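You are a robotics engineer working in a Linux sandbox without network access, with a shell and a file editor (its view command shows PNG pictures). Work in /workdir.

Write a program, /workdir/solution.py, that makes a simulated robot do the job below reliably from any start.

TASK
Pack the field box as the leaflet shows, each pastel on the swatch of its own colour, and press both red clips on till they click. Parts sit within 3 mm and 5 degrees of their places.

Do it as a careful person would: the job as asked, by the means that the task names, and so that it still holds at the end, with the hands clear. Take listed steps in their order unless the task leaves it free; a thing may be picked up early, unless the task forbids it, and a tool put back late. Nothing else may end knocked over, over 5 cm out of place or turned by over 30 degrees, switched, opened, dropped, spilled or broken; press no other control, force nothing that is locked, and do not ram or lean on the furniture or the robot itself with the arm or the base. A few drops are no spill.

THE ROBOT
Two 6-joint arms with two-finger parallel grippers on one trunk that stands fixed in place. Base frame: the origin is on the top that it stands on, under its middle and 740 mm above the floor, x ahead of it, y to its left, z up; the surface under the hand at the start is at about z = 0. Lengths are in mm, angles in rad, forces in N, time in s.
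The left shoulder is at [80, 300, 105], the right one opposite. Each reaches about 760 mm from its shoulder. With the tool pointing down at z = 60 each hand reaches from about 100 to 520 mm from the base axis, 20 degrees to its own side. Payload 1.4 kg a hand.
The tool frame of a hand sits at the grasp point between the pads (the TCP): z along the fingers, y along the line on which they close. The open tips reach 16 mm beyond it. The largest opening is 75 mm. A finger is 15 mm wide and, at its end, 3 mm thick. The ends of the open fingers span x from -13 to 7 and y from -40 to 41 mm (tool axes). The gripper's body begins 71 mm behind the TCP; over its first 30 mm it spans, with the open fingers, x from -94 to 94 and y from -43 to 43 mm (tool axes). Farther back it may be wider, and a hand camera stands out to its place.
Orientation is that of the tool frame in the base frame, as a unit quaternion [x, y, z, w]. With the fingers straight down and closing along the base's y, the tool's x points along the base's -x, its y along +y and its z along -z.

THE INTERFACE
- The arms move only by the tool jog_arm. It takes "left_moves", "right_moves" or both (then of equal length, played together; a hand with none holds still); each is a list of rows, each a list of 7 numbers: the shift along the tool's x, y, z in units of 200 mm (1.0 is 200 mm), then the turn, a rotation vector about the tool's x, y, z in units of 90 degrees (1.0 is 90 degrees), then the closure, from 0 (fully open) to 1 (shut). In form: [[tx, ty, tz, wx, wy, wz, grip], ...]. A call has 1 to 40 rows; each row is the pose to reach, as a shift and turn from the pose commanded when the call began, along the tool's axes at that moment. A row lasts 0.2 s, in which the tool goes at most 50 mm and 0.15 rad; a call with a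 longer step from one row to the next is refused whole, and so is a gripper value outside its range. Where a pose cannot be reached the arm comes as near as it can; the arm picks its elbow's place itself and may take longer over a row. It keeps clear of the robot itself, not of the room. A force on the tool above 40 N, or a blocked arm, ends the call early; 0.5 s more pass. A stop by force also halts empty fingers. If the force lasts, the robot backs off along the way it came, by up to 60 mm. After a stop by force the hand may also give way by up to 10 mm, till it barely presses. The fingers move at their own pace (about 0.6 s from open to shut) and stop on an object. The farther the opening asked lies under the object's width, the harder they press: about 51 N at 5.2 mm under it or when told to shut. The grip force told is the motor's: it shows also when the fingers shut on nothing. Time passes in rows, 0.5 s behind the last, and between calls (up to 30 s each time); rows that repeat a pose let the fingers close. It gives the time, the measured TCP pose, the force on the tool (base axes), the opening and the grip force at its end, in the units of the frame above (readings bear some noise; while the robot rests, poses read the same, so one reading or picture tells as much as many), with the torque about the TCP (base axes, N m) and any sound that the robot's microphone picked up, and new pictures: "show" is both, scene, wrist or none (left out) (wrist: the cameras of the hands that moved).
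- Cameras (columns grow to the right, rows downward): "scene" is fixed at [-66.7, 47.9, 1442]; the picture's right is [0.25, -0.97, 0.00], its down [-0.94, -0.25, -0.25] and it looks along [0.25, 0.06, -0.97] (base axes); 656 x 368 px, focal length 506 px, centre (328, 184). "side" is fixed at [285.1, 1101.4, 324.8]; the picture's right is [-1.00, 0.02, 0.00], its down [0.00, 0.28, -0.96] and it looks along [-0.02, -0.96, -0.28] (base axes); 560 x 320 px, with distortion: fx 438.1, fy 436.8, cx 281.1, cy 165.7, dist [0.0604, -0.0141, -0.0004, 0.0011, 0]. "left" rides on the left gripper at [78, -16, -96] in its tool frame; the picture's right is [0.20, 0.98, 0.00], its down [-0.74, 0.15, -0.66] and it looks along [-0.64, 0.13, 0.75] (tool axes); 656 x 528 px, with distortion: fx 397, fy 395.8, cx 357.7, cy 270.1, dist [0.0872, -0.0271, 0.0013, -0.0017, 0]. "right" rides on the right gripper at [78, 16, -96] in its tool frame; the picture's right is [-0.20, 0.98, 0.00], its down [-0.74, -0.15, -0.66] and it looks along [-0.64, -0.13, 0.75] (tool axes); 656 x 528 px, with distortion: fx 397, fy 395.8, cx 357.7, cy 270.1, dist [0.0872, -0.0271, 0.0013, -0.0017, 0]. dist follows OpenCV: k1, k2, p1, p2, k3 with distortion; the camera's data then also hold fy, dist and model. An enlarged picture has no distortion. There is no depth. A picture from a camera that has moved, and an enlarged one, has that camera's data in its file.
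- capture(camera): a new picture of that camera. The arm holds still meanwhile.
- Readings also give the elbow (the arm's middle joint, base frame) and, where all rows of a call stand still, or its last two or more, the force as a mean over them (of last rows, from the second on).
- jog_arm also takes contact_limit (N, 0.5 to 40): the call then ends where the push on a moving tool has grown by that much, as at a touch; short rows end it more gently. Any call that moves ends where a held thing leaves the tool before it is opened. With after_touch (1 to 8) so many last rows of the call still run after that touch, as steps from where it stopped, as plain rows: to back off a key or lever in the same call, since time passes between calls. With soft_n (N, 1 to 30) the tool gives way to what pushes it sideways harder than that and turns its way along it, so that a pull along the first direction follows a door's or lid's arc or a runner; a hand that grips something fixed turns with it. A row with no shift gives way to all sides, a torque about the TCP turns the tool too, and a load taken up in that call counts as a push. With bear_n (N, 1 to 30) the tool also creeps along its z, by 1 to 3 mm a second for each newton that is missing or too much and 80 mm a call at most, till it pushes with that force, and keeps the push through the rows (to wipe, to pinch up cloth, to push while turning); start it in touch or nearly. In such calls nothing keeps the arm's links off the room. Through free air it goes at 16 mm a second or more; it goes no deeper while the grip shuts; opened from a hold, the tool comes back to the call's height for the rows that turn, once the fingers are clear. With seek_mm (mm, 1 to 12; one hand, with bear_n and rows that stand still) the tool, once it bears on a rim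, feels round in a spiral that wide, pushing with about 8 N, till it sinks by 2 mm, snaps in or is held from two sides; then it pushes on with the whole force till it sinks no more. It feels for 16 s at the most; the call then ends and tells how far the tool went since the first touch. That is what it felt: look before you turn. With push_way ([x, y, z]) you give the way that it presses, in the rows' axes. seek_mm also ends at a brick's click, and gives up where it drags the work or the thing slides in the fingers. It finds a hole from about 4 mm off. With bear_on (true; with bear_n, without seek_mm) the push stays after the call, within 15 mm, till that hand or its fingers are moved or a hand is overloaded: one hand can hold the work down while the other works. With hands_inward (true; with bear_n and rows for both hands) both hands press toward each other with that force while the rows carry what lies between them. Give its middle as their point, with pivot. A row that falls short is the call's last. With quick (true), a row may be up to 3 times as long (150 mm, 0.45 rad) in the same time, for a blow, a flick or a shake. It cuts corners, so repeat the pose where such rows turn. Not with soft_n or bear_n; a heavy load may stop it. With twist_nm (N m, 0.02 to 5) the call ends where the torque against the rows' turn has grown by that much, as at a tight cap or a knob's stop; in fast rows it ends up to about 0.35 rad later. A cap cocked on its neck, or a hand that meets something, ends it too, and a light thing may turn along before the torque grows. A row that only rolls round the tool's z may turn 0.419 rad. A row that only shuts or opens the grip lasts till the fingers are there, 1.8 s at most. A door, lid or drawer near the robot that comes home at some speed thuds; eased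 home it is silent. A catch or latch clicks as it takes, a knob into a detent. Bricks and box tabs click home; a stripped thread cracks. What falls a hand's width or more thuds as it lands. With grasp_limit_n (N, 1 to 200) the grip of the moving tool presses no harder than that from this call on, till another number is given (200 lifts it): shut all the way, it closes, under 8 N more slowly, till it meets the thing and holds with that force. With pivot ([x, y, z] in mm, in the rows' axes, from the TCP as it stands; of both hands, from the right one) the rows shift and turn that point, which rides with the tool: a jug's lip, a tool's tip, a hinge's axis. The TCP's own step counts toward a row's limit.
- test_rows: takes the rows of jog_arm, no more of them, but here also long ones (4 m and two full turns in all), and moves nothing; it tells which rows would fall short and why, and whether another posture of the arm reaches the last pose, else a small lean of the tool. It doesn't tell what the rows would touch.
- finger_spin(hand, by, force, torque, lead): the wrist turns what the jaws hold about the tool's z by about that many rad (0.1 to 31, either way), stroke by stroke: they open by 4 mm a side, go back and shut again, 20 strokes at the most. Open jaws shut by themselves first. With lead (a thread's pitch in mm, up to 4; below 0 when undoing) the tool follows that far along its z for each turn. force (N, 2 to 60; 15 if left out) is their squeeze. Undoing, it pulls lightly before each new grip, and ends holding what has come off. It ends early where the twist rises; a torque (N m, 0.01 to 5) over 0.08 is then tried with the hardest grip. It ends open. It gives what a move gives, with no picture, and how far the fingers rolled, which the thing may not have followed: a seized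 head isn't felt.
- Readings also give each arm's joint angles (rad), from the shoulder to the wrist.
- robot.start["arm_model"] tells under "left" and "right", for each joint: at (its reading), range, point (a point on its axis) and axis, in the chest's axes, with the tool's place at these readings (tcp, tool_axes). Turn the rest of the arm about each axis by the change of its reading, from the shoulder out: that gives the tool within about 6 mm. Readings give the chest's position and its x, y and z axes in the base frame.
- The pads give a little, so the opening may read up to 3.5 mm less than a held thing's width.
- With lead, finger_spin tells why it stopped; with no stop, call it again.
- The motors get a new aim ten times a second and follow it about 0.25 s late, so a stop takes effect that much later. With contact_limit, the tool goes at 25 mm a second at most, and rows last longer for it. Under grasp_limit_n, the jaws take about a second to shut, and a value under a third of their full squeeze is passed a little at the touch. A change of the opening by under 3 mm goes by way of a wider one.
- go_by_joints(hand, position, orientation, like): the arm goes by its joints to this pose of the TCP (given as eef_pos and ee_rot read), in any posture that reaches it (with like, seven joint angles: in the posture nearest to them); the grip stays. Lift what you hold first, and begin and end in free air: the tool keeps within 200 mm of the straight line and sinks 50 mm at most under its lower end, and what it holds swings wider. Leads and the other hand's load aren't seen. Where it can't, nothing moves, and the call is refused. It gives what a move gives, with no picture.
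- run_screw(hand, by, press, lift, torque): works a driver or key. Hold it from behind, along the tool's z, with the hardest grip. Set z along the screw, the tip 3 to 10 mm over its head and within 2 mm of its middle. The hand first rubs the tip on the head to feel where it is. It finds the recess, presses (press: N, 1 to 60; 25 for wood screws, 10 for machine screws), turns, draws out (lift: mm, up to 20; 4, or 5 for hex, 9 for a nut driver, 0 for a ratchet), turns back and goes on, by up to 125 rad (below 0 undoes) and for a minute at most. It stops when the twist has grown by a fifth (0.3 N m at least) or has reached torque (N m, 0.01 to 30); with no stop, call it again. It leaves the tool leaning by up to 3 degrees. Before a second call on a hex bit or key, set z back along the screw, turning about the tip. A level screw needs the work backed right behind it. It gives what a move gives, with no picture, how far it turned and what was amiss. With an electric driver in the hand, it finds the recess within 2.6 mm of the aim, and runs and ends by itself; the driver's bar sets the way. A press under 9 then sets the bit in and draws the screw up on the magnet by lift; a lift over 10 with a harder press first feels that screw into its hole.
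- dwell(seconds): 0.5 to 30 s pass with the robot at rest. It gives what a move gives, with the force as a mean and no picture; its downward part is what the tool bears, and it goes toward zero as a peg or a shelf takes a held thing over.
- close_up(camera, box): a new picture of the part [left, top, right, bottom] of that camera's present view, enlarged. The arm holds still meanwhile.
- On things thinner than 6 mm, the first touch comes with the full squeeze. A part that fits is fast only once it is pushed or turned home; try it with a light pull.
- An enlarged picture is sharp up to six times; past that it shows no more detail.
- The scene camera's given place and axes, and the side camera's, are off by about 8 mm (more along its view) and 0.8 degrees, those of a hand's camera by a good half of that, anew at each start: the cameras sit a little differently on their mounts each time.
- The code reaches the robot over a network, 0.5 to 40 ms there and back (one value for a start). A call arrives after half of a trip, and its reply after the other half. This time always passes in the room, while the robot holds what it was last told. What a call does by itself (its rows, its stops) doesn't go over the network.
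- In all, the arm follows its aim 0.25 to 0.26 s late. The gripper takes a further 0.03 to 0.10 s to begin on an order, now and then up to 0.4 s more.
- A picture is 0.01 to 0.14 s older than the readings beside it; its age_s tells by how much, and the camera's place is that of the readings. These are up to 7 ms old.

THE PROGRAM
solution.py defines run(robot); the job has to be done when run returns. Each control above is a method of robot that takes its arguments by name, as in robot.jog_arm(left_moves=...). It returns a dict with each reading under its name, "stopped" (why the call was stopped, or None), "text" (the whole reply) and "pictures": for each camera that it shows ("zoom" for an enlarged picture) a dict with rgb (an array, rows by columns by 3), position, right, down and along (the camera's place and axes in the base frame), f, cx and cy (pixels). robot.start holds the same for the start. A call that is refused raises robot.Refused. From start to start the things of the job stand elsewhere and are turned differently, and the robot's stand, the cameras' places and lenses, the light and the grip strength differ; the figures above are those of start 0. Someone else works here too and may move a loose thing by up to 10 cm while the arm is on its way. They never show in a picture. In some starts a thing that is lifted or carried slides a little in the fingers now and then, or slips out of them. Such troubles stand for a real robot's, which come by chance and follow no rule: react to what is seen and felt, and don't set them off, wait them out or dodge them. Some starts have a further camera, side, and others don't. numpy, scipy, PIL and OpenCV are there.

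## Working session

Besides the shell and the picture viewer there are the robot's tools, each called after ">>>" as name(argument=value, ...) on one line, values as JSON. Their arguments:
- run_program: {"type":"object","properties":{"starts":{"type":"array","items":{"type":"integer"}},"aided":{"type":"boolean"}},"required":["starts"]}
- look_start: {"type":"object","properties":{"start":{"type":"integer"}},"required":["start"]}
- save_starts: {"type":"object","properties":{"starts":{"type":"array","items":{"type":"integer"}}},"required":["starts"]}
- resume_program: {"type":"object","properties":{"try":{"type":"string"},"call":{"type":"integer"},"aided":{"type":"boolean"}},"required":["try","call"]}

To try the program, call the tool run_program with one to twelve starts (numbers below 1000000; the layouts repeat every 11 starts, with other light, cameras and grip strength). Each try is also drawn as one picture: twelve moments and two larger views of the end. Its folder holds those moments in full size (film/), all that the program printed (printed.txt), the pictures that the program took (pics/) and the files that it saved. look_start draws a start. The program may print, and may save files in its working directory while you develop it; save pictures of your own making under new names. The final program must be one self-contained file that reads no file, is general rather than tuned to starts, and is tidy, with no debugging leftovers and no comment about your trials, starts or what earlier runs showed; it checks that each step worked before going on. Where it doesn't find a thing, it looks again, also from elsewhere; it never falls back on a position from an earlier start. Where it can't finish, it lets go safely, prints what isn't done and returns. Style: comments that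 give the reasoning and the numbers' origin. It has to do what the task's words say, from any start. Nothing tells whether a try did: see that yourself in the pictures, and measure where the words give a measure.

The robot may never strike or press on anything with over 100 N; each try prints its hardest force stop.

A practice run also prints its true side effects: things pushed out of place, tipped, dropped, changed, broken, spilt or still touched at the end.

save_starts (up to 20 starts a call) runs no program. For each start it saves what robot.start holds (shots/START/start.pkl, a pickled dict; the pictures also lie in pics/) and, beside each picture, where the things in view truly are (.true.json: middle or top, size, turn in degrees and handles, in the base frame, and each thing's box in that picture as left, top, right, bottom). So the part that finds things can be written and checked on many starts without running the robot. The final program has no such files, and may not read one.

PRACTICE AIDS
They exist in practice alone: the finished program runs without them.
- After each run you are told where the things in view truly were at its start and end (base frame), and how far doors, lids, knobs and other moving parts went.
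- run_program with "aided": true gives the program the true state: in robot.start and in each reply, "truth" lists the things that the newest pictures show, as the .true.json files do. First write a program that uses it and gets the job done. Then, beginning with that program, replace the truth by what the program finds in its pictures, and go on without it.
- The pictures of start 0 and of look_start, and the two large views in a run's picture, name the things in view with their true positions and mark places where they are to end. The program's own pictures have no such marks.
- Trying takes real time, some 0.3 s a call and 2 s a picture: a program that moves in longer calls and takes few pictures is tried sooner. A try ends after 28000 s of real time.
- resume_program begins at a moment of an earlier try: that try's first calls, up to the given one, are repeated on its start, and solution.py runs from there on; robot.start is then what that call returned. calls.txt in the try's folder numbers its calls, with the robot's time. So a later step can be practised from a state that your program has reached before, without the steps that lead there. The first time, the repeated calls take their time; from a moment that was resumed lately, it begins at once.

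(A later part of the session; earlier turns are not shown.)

View /workdir/v/m.png

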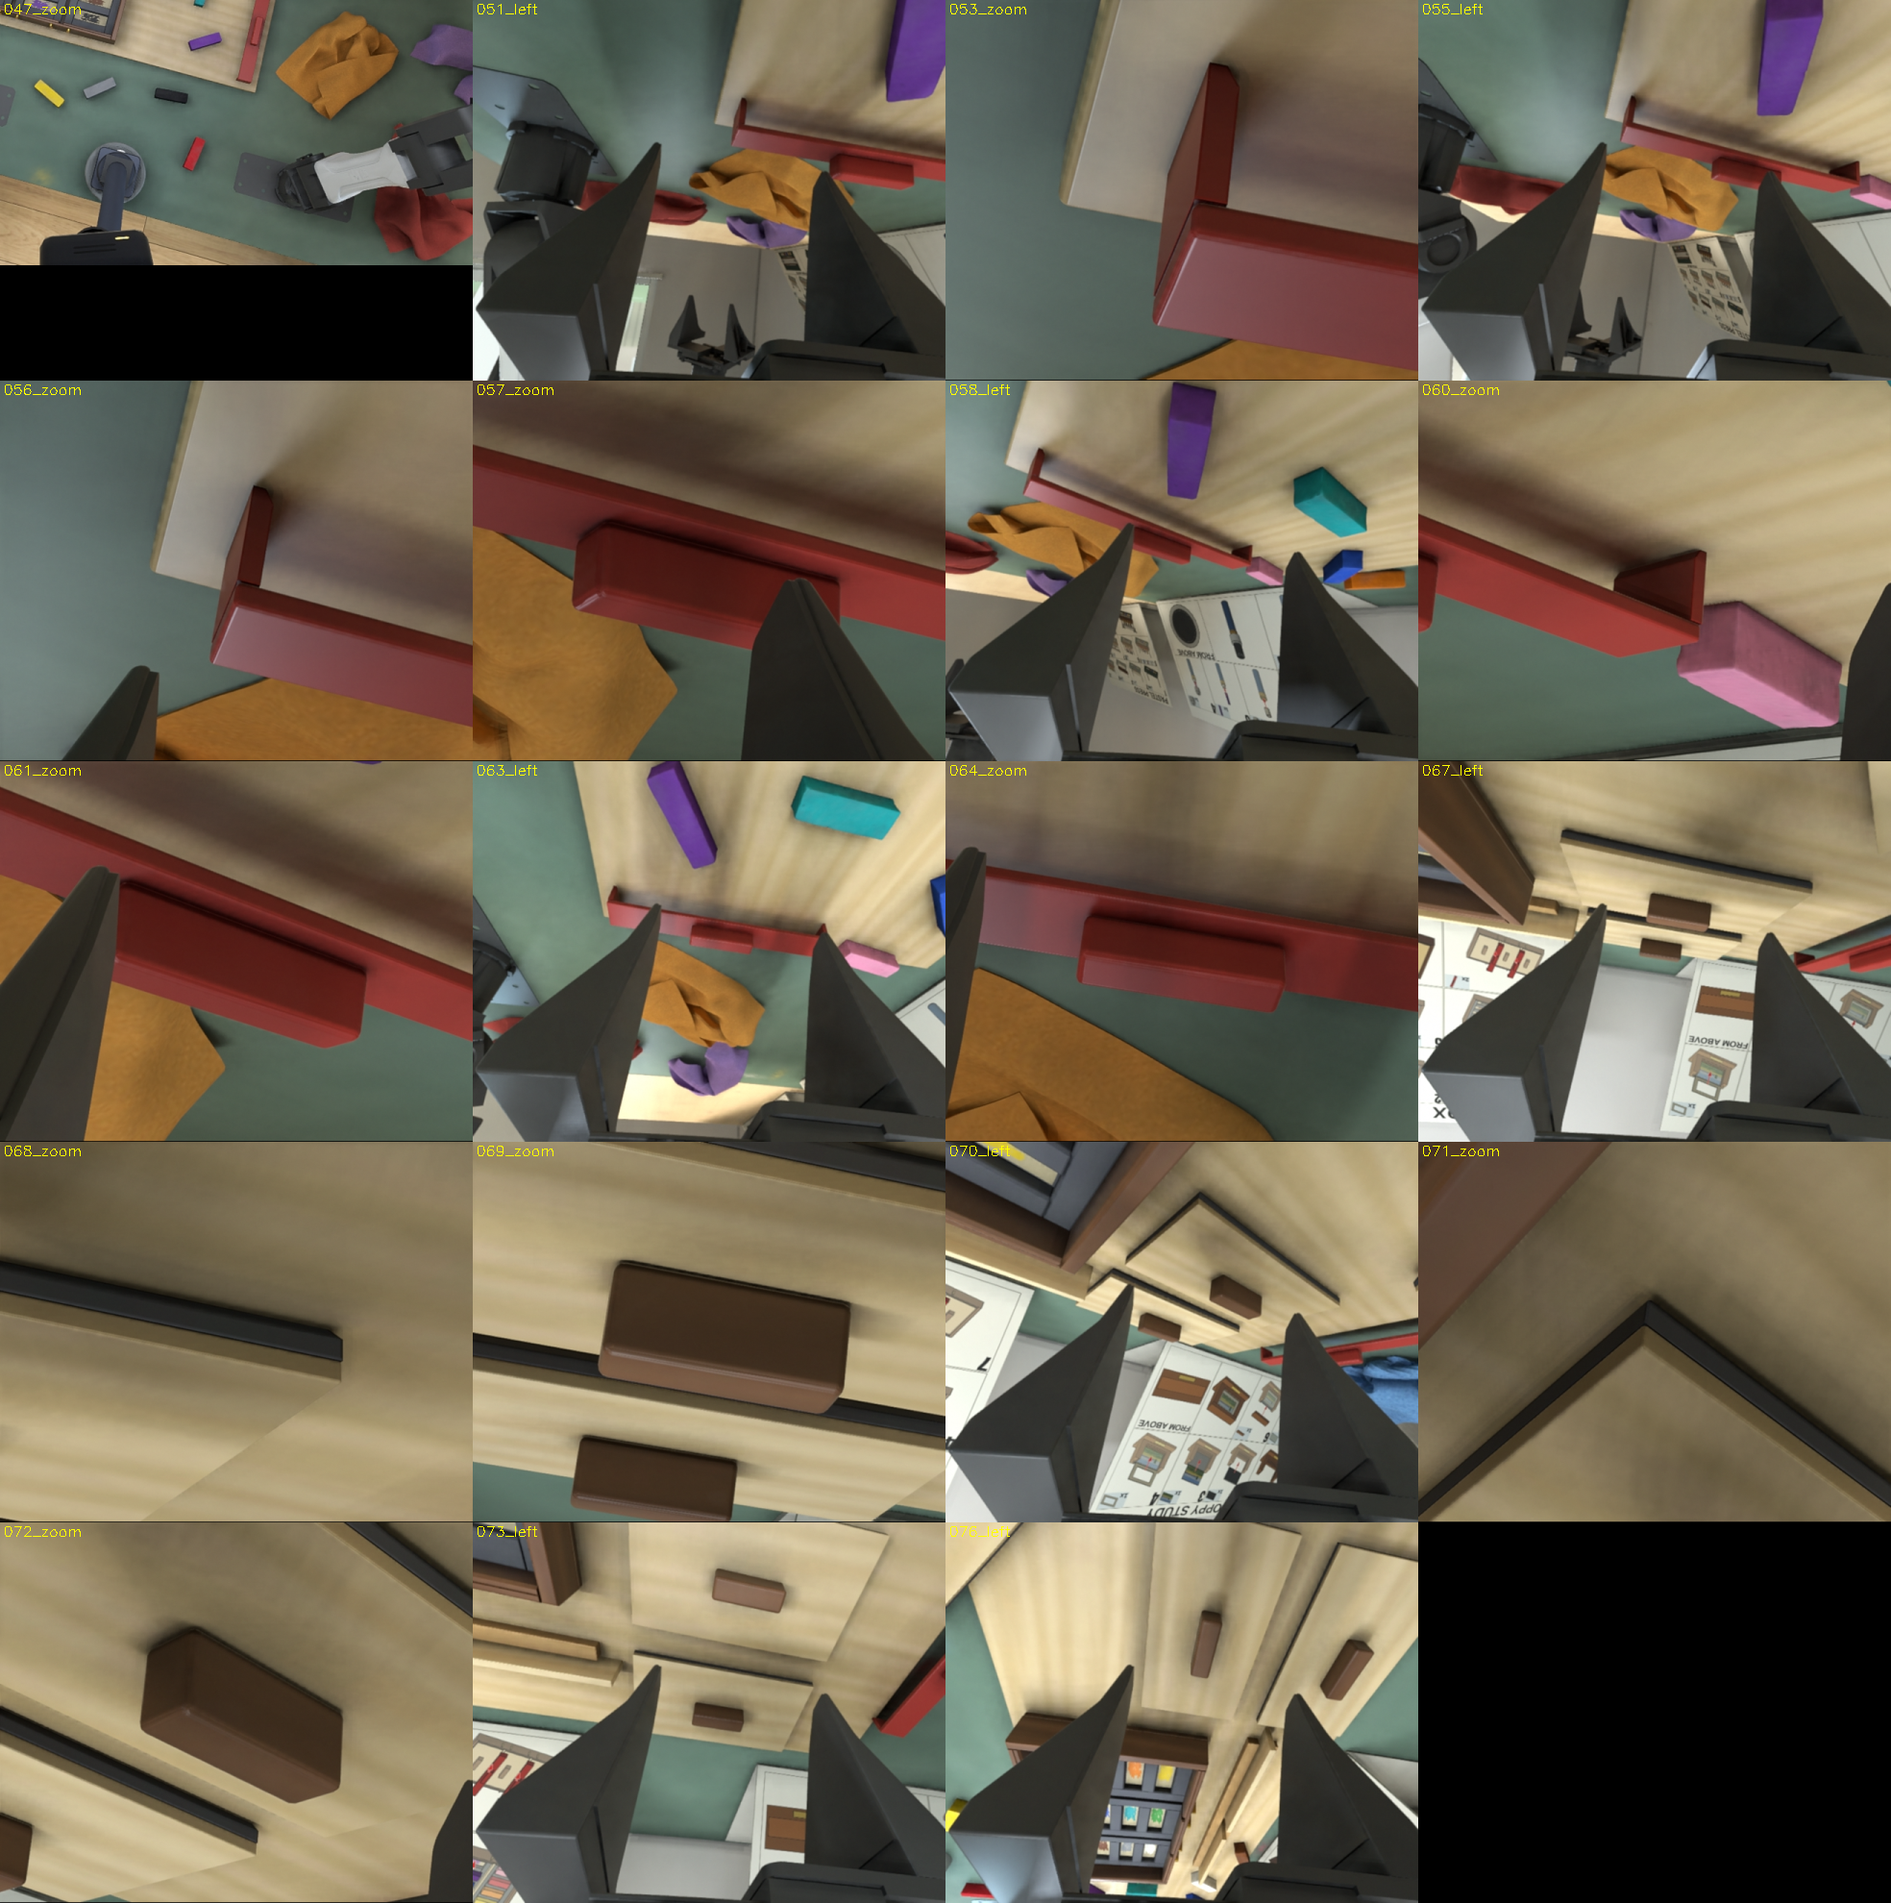

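```bash
cd /workdir && ls && wc -l src/*.py && cat src/a_geom.py src/b_kit.py
```

```text
__pycache__
build.sh
dev
env.sh
mont.py
pics
runs
shots
solution.py
src
start0
v
   80 src/a_geom.py
  147 src/b_kit.py
  250 src/c_fit.py
  259 src/d_find.py
  237 src/e_arm.py
  150 src/f_plan.py
  144 src/g_job.py
  158 src/h_work.py
 1425 total
"""Pack the field box: two dividers, twelve pastels, three covers, two clips.

The scene camera tells roughly where everything lies. The arms' readings are some degrees
off, so each arm is first calibrated on the box, and every grasp and every insertion is then
steered by fitting block models of the parts to the edges in that hand's own picture.
Lengths are in mm, angles in rad unless a name or call says degrees.
"""
import itertools

import cv2
import numpy as np
from scipy.optimize import least_squares, linear_sum_assignment
from scipy.spatial import ConvexHull
from scipy.spatial.transform import Rotation


class Setback(Exception):
    """A step did not work; the scene is looked at anew and the step tried again."""


# ---------------------------------------------------------------- poses (4 x 4 matrices)

def rot(vector):
    return cv2.Rodrigues(np.asarray(vector, float))[0]


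def rotvec(R):
    return Rotation.from_matrix(R).as_rotvec()


def pose(place=(0, 0, 0), R=np.eye(3)):
    T = np.eye(4)
    T[:3, :3], T[:3, 3] = R, place
    return T


def turn(x=0, y=0, z=0):
    """A pure turn, given as a rotation vector in degrees."""
    return pose(R=rot(np.radians([x, y, z])))


def inv(T):
    return pose(-T[:3, :3].T @ T[:3, 3], T[:3, :3].T)


def apply(T, points):
    return np.asarray(points, float) @ T[:3, :3].T + T[:3, 3]


def nudge(step):
    """The pose for six numbers: a shift, then a rotation vector."""
    return pose(step[:3], rot(step[3:]))


def gap(A, B):
    """The six numbers that lead from A to B, in A's axes."""
    D = inv(A) @ B
    return np.r_[D[:3, 3], rotvec(D[:3, :3])]


def spread(x, y, z, roll, pitch, yaw):
    """Standard deviations of a pose, given in mm and degrees."""
    return np.r_[x, y, z, np.radians([roll, pitch, yaw])]


def unit(v):
    return v / (np.linalg.norm(v, axis=-1, keepdims=True) + 1e-9)


def grid(*axes):
    return np.stack(np.meshgrid(*axes, indexing='ij'), -1).reshape(-1, len(axes))


def heading(T):
    return np.degrees(np.arctan2(T[1, 0], T[0, 0]))


DOWN = turn(y=180)      # the tool with its fingers straight down, closing along y


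# ---------------------------------------------------------------- the kit
# Every part is a stack of blocks with its origin in the middle of its underside and x along
# its length. Sizes and colours (sRGB, on a face that looks up) were measured in close-ups.

WALNUT, FOAM, PAPER = (119, 91, 77), (87, 89, 95), (145, 133, 110)
BRASS, PLYWOOD, LIME = (180, 140, 55), (185, 164, 127), (209, 190, 156)
LINING, CLIP_RED, FINGER_GREY = (38, 38, 40), (156, 62, 59), (52, 52, 52)
BOARD, BOARD_TOP = (170, 150, 116), 8           # the board that most of the kit lies on
PALETTE = {                                     # in the leaflet's order, bay after bay
    'pink': (212, 141, 173), 'red': (186, 50, 56), 'orange': (196, 114, 49),
    'yellow': (212, 186, 50), 'purple': (110, 65, 154), 'blue': (47, 83, 187),
    'teal': (41, 146, 151), 'green': (71, 138, 69), 'black': (41, 41, 44),
    'brown': (107, 70, 51), 'grey': (133, 134, 140), 'white': (218, 218, 215)}

BAY, ROW = 92, 33                               # pitch of the bays (x) and of the pockets (y)
FLOOR, SWATCH, FOAM_TOP, RIM = 8, 12.3, 19.8, 39.8      # heights in the box
POCKETS = grid([-BAY, 0, BAY], ROW * (np.arange(4) - 1.5))


def block(x, y, z, colour, radius=0.3):
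    """Low corner, high corner, colour, edge radius. A lone number spans both sides of 0."""
    x, y = ((-v, v) if np.isscalar(v) else sorted(v) for v in (x, y))
    return (x[0], y[0], z[0], x[1], y[1], z[1], *colour, radius)


def box_blocks():
    """The empty box. Its lead-in chamfers (1.5 wide, 3 deep) are modelled as steps."""
    blocks = [block(144, 84, (0, FLOOR), WALNUT)]
    for s in (-1, 1):
        blocks += [block((s * 134.8, s * 144), 84, (FLOOR, RIM - 3), WALNUT),
                   block((s * 136.3, s * 144), 84, (FLOOR, RIM), WALNUT),
                   block(136.3, (s * 79.3, s * 84), (FLOOR, RIM), WALNUT)]
        for x, u in grid([-BAY / 2, BAY / 2], [-1, 1]):
            blocks.append(block((x + u * 12.9, x + u * 16.8), (s * 84, s * 88), (20, RIM), BRASS))
    for x in (-BAY, 0, BAY):
        low, high = max(x - 42.6, -134.8), min(x + 42.6, 134.8)
        for s in (-1, 1):
            blocks += [block((low, high), (s * 75, s * 79.3), (FLOOR, RIM - 3), WALNUT),
                       block((low + 1.5, high - 1.5), (s * 76.5, s * 79.3), (FLOOR, RIM), WALNUT),
                       block((x + s * 29.2, low if s < 0 else high), 75, (FLOOR, FOAM_TOP), FOAM)]
        ribs = np.r_[-75, grid(POCKETS[:4, 1], [-9.5, 9.5]).sum(1), 75].reshape(-1, 2)
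        blocks += [block((x - 29.2, x + 29.2), rib, (FLOOR, FOAM_TOP), FOAM) for rib in ribs]
        blocks.append(block((x - 30, x + 30), 70, (FLOOR, SWATCH - 0.1), FOAM))
    blocks += [block((x - 28, x + 28), (y - 8.7, y + 8.7), (FLOOR, SWATCH), PAPER, 0)
               for x, y in POCKETS]
    return np.array(blocks)


def swatch_colour(part):
    """A swatch is a scribble with about a fifth of the paper showing."""
    return 0.8 * part.mark[6:9] + 0.2 * np.array(PAPER)


def pastel_blocks(colour):
    return np.array([block(28, 8.5, (0, 17), colour, 1.5)])


BOX = box_blocks()
DIVIDER = np.array([block(78, 3, (0, 30), LIME, 0.4)])
COVER = np.array([block(73.2, 41.2, (0, 4), LINING), block(74, 42, (4, 10), PLYWOOD, 0.4),
                  block(22, 7, (8, 28), WALNUT, 1.5)])
CLIP = np.array([block(89, 12, (18, 22), CLIP_RED, 0.4), block((-89, -85), 12, (0, 19), CLIP_RED),
                 block((85, 89), 12, (0, 19), CLIP_RED), block(24, 6, (20, 36), CLIP_RED, 1.5)])


BOX_HULL = np.array([block(144, 84, (0, SWATCH), WALNUT)]       # coarse, for keeping clear
                    + [block((s * 134.8, s * 144), 84, (0, RIM), WALNUT) for s in (-1, 1)]
                    + [block(144, (s * 75, s * 86), (0, RIM), WALNUT) for s in (-1, 1)])


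class Part:
    """A thing to be packed, what is known of it, and how it is handled.

    seat    its pose in the box when packed
    mark    the block whose top face it is searched by
    hold    the block that the fingers hold it by; `tip`: the fingertips' height on it
    along   how far from the middle it may be held, toward the end that the camera is on
    entry   how far above its seat it first meets the box
    """

    def __init__(self, kind, name, blocks, seat, mark, hold, tip, along, entry, force):
        self.kind, self.name, self.blocks, self.seat = kind, name, blocks, seat
        self.mark, self.hold, self.tip, self.along = blocks[mark], blocks[hold], tip, along
        self.entry, self.force = entry, force
        self.T = None           # where it lies loose, if that is known
        self.packed = False


def kit():
    """All parts in the leaflet's order."""
    def across(x, z):
        return pose((x, 0, z)) @ turn(z=90)
    # A divider is held off its middle so that the camera sees one end. A pastel is held by its
    # upper half, which stands out of the foam, and gently, being chalk.
    return ([Part('divider', f'divider {k + 1}', DIVIDER, across(x, FLOOR), 0, 0, 15, (24, 32), RIM - FLOOR, 30)
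             for k, x in enumerate((-BAY / 2, BAY / 2))]
            + [Part('pastel', f'{name} pastel', pastel_blocks(colour), pose((x, y, SWATCH)), 0, 0, 8,
                    (0, -9, 9, -17, 17), FOAM_TOP - SWATCH, 15)
               for (name, colour), (x, y) in zip(PALETTE.items(), POCKETS)]
            + [Part('cover', f'cover {k + 1}', COVER, across(x, RIM - 10), 2, 2, 13.5, (0,), 10, 30)
               for k, x in enumerate((-BAY, 0, BAY))]
            + [Part('clip', f'clip {k + 1}', CLIP, across(x, RIM - 18), 0, 3, 25, (0,), 18, 45)
               for k, x in enumerate((-BAY / 2, BAY / 2))])


def moved(blocks, T):
    """Blocks after a shift and quarter turns."""
    a, b = apply(T, blocks[:, :3]), apply(T, blocks[:, 3:6])
    return np.c_[np.minimum(a, b), np.maximum(a, b), blocks[:, 6:]]


def corners(blocks):
    return np.array([list(itertools.product(*zip(b[:3], b[3:6]))) for b in blocks])


# The outline of a finger as its camera sees it, from the root over the tip and back along the
# fin: tool x, distance outward from the pad, tool z.
FINGER = np.array([
    (7, 25, -53), (7, 7.9, -13.3), (7, 2.6, 14), (3.1, 2.4, 15.8), (-0.3, 0, 16), (-3.3, 0, 15.3),
    (-6.6, 0, 13.5), (-11.2, 0, 7.1), (-16.1, 0, 2.6), (-20.7, 0.35, -3.3), (-25.6, 0.55, -9),
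    (-32, 1.2, -13.6), (-36, 1.3, -20), (-40.7, 1.65, -26), (-46.4, 2, -31.8)])


def finger(points, side, opening):
    return (np.asarray(points, float) + [0, opening / 2, 0]) * [1, side, 1]


def hand_points(opening):
    """Points on the hand's underside, closer together toward the fingertips."""
    slices = [(15.5, -3, 4, 2.6), (13, -7, 7, 3), (7, -11, 7, 4.2), (2.5, -16, 7, 5), (-3, -21, 7, 6),
              (-9, -26, 7, 7), (-14, -32, 7, 8.2), (-20, -36, 7, 11), (-26, -41, 7, 13.5),
              (-32, -47, 7, 16), (-39, -66, 7, 19), (-46, -85, 7, 22), (-55, -90, 7, 25)]
    side = np.vstack([grid(np.linspace(a, b, int((b - a) / 7) + 2), [0, thick], [z]) for z, a, b, thick in slices])
    body = grid(np.linspace(-138, 20, 12), np.linspace(-45, 45, 7), [-68, -105])
    camera = grid([60, 78, 96], [-34, -17, 0, 17, 34], [-80, -115])
    return np.vstack([finger(side, -1, opening), finger(side, 1, opening), body, camera])


def hand_solids(opening):
    """Convex pieces, as their corners in the tool frame, that block the hand camera's view."""
    tip = np.r_[FINGER[1:10], [(7, 0, 16), (7, 0, -13.3), (-25, 6, -13.3)]]
    root = np.r_[FINGER[:2], FINGER[9:], [(7, 0, -13.3), (7, 0, -60), (7, 25, -60), (-85, 2, -46),
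                                          (-85, 25, -55), (-25, 6, -13.3), (-85, 0, -60)]]
    body = grid([-140, -12], [-70, 70], [-58, -150])
    return [finger(p, s, opening) for p in (tip, root) for s in (-1, 1)] + [body]
```

```bash
cd /workdir && cat src/c_fit.py
```

```text
# ---------------------------------------------------------------- fitting models to pictures

class View:
    """A picture without lens distortion, and the pose T of its camera."""

    def __init__(self, image, focal, centre, T, valid, gain=1.0):
        self.focal, self.centre = np.array(focal, float), np.array(centre, float)
        self.T, self.raw, self.valid, self.gain = T, image, valid, gain
        self.image = cv2.GaussianBlur(image / np.float32(gain), (0, 0), 0.7)    # against grain
        self.solids = []        # whatever hides the scene, as half-spaces in the camera's frame

    @classmethod
    def of(cls, picture, T=None, gain=1.0):
        image = picture['rgb']
        valid = np.ones(image.shape[:2], np.uint8)
        focal = picture['f'], picture.get('fy', picture['f'])
        centre = picture['cx'] - 0.5, picture['cy'] - 0.5       # OpenCV counts pixel middles
        if 'dist' in picture:
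            K = np.array([[focal[0], 0, centre[0]], [0, focal[1], centre[1]], [0, 0, 1]])
            maps = cv2.initUndistortRectifyMap(K, np.array(picture['dist'], float), None, K,
                                               valid.shape[::-1], cv2.CV_32FC1)
            image = cv2.remap(image, *maps, cv2.INTER_CUBIC, borderMode=cv2.BORDER_REPLICATE)
            valid = cv2.remap(valid, *maps, cv2.INTER_NEAREST)
        return cls(image, focal, centre, camera_pose(picture) if T is None else T, valid, gain)

    def project(self, points):
        p = apply(inv(self.T), points)
        return p[..., :2] / np.maximum(p[..., 2:], 1) * self.focal + self.centre

    def rays(self, pixels):
        xy = (np.asarray(pixels, float) - self.centre) / self.focal
        return np.concatenate([xy, np.ones_like(xy[..., :1])], -1) @ self.T[:3, :3].T

    def on_level(self, pixels, z):
        d = self.rays(pixels)
        return self.T[:3, 3] + d * (z - self.T[2, 3]) / np.minimum(d[..., 2:], -1e-3)

    def colours(self, pixels):
        return sample(self.image, pixels)

    def hide(self, T, solids):
        """From now on skip what lies behind these convex pieces, given in the frame T."""
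        self.solids += [ConvexHull(apply(inv(self.T) @ T, s)).equations for s in solids]

    def sees(self, points, margin=1.0):
        seen = sample(self.valid, self.project(points), cv2.INTER_NEAREST) > 0
        p = apply(inv(self.T), points)
        for planes in self.solids:
            rate = p @ planes[:, :3].T
            t = (margin - planes[:, 3]) / np.where(abs(rate) < 1e-9, 1e-9, rate)
            enter = np.where(rate < 0, t, 0).max(1)
            seen &= enter > np.where(rate >= 0, t, 1).min(1).clip(max=1)
        return seen & (p[:, 2] > 20)


def camera_pose(picture):
    U, _, V = np.linalg.svd(np.c_[picture['right'], picture['down'], picture['along']])
    return pose(picture['position'], U @ V)


def sample(image, pixels, mode=cv2.INTER_LINEAR):
    """The image's values at any array of pixels; 0 outside of it."""
    pixels = np.asarray(pixels, np.float32)
    shape = pixels.shape[:-1] + image.shape[2:]
    if not pixels.size:
        return np.zeros(shape, image.dtype)
    rows = pixels.reshape(-1, pixels.shape[-2] if pixels.ndim > 2 else 1, 2)
    return cv2.remap(image, rows, None, mode).reshape(shape)


def cast(blocks, eye, points):
    """For the rays from the eye through the points: the block hit first (-1: none), and
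    the colour seen there, with upright faces at 0.6 of a top face's brightness."""
    d = points - eye
    slope = (1 / np.where(abs(d) < 1e-9, 1e-9, d)).T
    depth, which, top = np.full(len(d), np.inf), np.full(len(d), -1), np.zeros(len(d), bool)
    for k, b in enumerate(blocks):
        low, high = (b[:3] - eye)[:, None] * slope, (b[3:6] - eye)[:, None] * slope
        near = np.minimum(low, high)
        enter = near.max(0)
        hit = (enter <= np.maximum(low, high).min(0)) & (enter > 0) & (enter < depth)
        depth[hit], which[hit], top[hit] = enter[hit], k, near[2, hit] == enter[hit]
    return which, blocks[which, 6:9] * np.where(top, 1, 0.6)[:, None]


def likeness(seen, colour):
    """1 where a colour seen could be this one, shaded or with some glare; toward 0 where not."""
    colour = np.asarray(colour, np.float32)
    hue, tint = (c - c.mean(-1, keepdims=True) for c in (seen, colour))
    level = (seen.mean(-1) + 10) / (colour.mean(-1) + 10)
    shade = level.clip(0.4, 1.4)
    size = np.linalg.norm(tint, axis=-1)
    share = ((hue * tint).sum(-1) / (size ** 2 + 1)).clip(0.55 * shade.clip(max=1), 1.3 * shade)
    off = np.linalg.norm(hue - share[..., None] * tint, axis=-1)
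    allowed = 4 + shade * (0.09 * colour.mean(-1) + 0.14 * size)
    return 1 / (1 + (off / allowed) ** 4 + (np.log(level / shade) / 0.35) ** 2)


class Edges:
    """Points on the edges of a model that a view should show, with the colours on both sides."""

    def __init__(self, view, T, points, along, outward, inner, outer):
        keep = view.sees(apply(T, points + outward)) & view.sees(apply(T, points - outward))
        self.view = view
        self.points, self.along, self.outward = points[keep], along[keep], outward[keep]
        self.inner, self.outer = inner[keep], outer[keep]       # outer is nan where not known

    @classmethod
    def of_blocks(cls, view, T, blocks, others=None):
        """The blocks' edges every 3 mm; `others` hide and back them but are not fitted."""
        eye = apply(inv(T), view.T[:3, 3])
        rows = []
        for k, b in enumerate(blocks):
            for axis in range(3):
                half = (b[3 + axis] - b[axis]) / 2 - b[9] - 1
                count = int(half / 1.5)
                steps = ((np.arange(count) + 0.5) / max(count, 1) * 2 - 1) * half
                rows.append(grid([k], [axis], [-1, 1], [-1, 1], steps))
        k, axis, s1, s2, step = np.vstack(rows).T
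        k, axis = k.astype(int), axis.astype(int)
        b, along = blocks[k], np.eye(3)[axis]
        n1, n2 = np.eye(3)[(axis + 1) % 3] * s1[:, None], np.eye(3)[(axis + 2) % 3] * s2[:, None]
        radius = b[:, 9:]
        core = (b[:, :3] + b[:, 3:6]) / 2 + along * step[:, None]
        core += ((b[:, 3:6] - b[:, :3]) / 2 - radius) * (n1 + n2)
        front1, front2 = (((eye - core) * n).sum(1, keepdims=True) > radius for n in (n1, n2))
        outward = unit(np.cross(along, eye - core))
        outward *= np.sign((outward * np.where(front1, n2, n1)).sum(1, keepdims=True))
        # A rounded edge shows at its middle between two faces in view, else at its outline.
        points = core + radius * np.where(front1 & front2, (n1 + n2) / np.sqrt(2), outward)
        keep = (front1 | front2)[:, 0]
        keep[keep] = view.sees(apply(T, points[keep]))
        k, points, along, outward, radius = (a[keep] for a in (k, points, along, outward, radius))

        scene = blocks if others is None else np.vstack([blocks, others])
        pixel = np.linalg.norm(points - eye, axis=1, keepdims=True) / view.focal[0]
        keep = cast(scene, eye, points - outward * 0.05)[0] == k
        points, along, outward, radius, pixel = (a[keep] for a in (points, along, outward, radius, pixel))
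        inner = cast(scene, eye, points - outward * 1.6 * pixel)[1]
        behind, outer = cast(scene, eye, points + outward * (1.6 * pixel + 0.42 * radius))
        keep = (behind < 0) | (np.linalg.norm(outer - inner, axis=1) > 20)
        outer[behind < 0] = np.nan
        return cls(view, T, *(a[keep] for a in (points, along, outward, inner, outer)))

    def scan(self, T, reach):
        """Rate the places up to `reach` mm to both sides of each point as its edge (0 to 1)."""
        view, R = self.view, T[:3, :3]
        points = apply(T, self.points)
        self.at = view.project(points)
        tangent = unit(view.project(points + 0.1 * self.along @ R.T) - self.at)
        self.normal = tangent[:, ::-1] * [-1, 1]
        rate = ((view.project(points + 0.1 * self.outward @ R.T) - self.at) * self.normal).sum(1)
        self.normal *= np.sign(rate)[:, None]
        self.scale = abs(rate) * 10                                     # pixels per mm
        n = int(2 * reach * np.median(self.scale)) + 2
        self.offsets = np.arange(-n, n + 1) / 2                         # half-pixel steps
        line = self.at[:, None] + np.arange(-n - 5, n + 6)[:, None] / 2 * self.normal[:, None]
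        seen = sum(view.colours(line + a * tangent[:, None]) for a in (-1.5, 0, 1.5)) / 3
        step = seen[:, 7:-3] - seen[:, 3:-7]
        known = ~np.isnan(self.outer[:, 0])
        self.strength = np.empty(step.shape[:2], np.float32)
        # Between two known colours the step must go the right way; against an unknown
        # background, the inner side must have the part's colour and the outer rather not.
        change = (self.outer - self.inner)[known]
        full = np.linalg.norm(change, axis=1, keepdims=True).clip(40, 110) * 0.3
        self.strength[known] = (step[known] * unit(change)[:, None]).sum(2).clip(0) / full
        like = likeness(seen[~known], self.inner[~known, None])
        self.strength[~known] = (np.linalg.norm(step[~known], axis=2) / 18
                                 * like[:, :-10] * (1 - 0.5 * like[:, 10:]))
        inside = sample(view.valid, line, cv2.INTER_NEAREST)
        self.strength *= inside[:, :-10] * inside[:, 10:]

    def match(self, T, reach):
        """The plane through the camera and the best edge near each point, and a weight."""
        self.scan(T, reach)
        s, index = self.strength, np.arange(len(self.at))
        peak = (s[:, 1:-1] >= s[:, :-2]) & (s[:, 1:-1] > s[:, 2:])
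        near = np.exp(-(self.offsets[1:-1] / (reach * self.scale[:, None] + 1)) ** 2)
        merit = peak * s[:, 1:-1].clip(max=1.5) * near
        k = merit.argmax(1) + 1
        before, best, after = s[index, k - 1], s[index, k], s[index, k + 1]
        offset = self.offsets[k] + ((before - after) / (before - 2 * best + after - 1e-9) / 4).clip(-1, 1)
        rays = self.view.rays(self.at + offset[:, None] * self.normal)
        self.planes = unit(np.cross(rays, self.along @ T[:3, :3].T))
        self.weight = (merit.max(1) > 0) * ((best - 0.2) / 0.6).clip(0, 1)

    def misses(self, T):
        return ((apply(T, self.points) - self.view.T[:3, 3]) * self.planes).sum(1)


class Fit:
    """The pose T of a model that best explains the edges in some views, near a guess.

    `edges` gives the model's Edges for a view and a pose. `doubt` holds the standard deviations
    of the guess in the model's own axes. `support` is the share of the edges that were found
    where they should be; `sure` is the inverse covariance that the views alone give.
    """

    def __init__(self, views, edges, guess, doubt, start=None, reach=4.0):
        self.T = guess if start is None else start
        self.support, self.count, self.sure = 0.0, 0, np.zeros((6, 6))
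        for stage, width in enumerate([reach * 0.7 ** k for k in range(9) if reach * 0.7 ** k > 1] + [0.8]):
            if stage % 3 == 0:
                self.sets = [e for e in (edges(v, self.T) for v in views) if len(e.points) > 3]
                if not self.sets:
                    return
                if stage == 0 and start is None:
                    self.T = self.search(doubt)
            for e in self.sets:
                e.match(self.T, width)
            for _ in range(3):
                self.improve(guess, doubt, width / 2)
        found = np.concatenate([e.weight * (abs(e.misses(self.T)) < 0.5 + 0.7 / e.scale) for e in self.sets])
        self.support, self.count = found.mean(), len(found)

    def search(self, doubt):
        """Try all shifts and turns in the model's own plane within 2.5 deviations."""
        e = self.sets[0]
        arm = np.linalg.norm(e.points[:, :2], axis=1).max()
        span = 2.5 * doubt[[0, 1, 5]] * [1, 1, arm]
        pitch = max(1.0, span.max() / 9)
        tries = grid(*(np.arange(-(s // pitch), s // pitch + 1) * pitch for s in span)) / [1, 1, arm]
        e.scan(self.T, np.hypot(*span[:2]) + span[2] / 2)
        pick = slice(None, None, len(e.points) // 300 + 1)
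        width = int(pitch * np.median(e.scale)) * 2 + 1
        merit = cv2.blur(cv2.dilate(e.strength[pick].clip(max=1), np.ones((1, width))), (width, 1))
        rates = np.c_[e.outward[:, :2], np.cross(e.points, e.outward)[:, 2]] * e.scale[:, None] * 2
        columns = (tries @ rates[pick].T + len(e.offsets) / 2).astype(int).clip(0, len(e.offsets) - 1)
        score = merit[np.arange(len(merit)), columns].mean(1)
        x, y, yaw = tries[(score - 0.004 * ((tries / doubt[[0, 1, 5]]) ** 2).sum(1)).argmax()]
        return self.T @ nudge([x, y, 0, 0, 0, yaw])

    def improve(self, guess, doubt, tolerance):
        """One robust Gauss-Newton step. A point counts as good to 0.7 mm, although it is found
        far more finely, because neighbours share the model's errors."""
        self.sure, pull = np.zeros((6, 6)), np.zeros(6)
        for e in self.sets:
            miss, normals = e.misses(self.T), e.planes @ self.T[:3, :3]
            J = np.c_[normals, np.cross(e.points, normals)]
            weight = e.weight / (1 + (miss / tolerance) ** 2) / 0.7 ** 2
            self.sure += J.T @ (J * weight[:, None])
            pull -= J.T @ (weight * miss)
        pull += gap(self.T, guess) / doubt ** 2
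        self.T = self.T @ nudge(np.linalg.solve(self.sure + np.diag(doubt ** -2.0), pull))


def fit_blocks(views, blocks, guess, doubt, others=None, **options):
    return Fit(views, lambda v, T: Edges.of_blocks(v, T, blocks, others), guess, doubt, **options)
```

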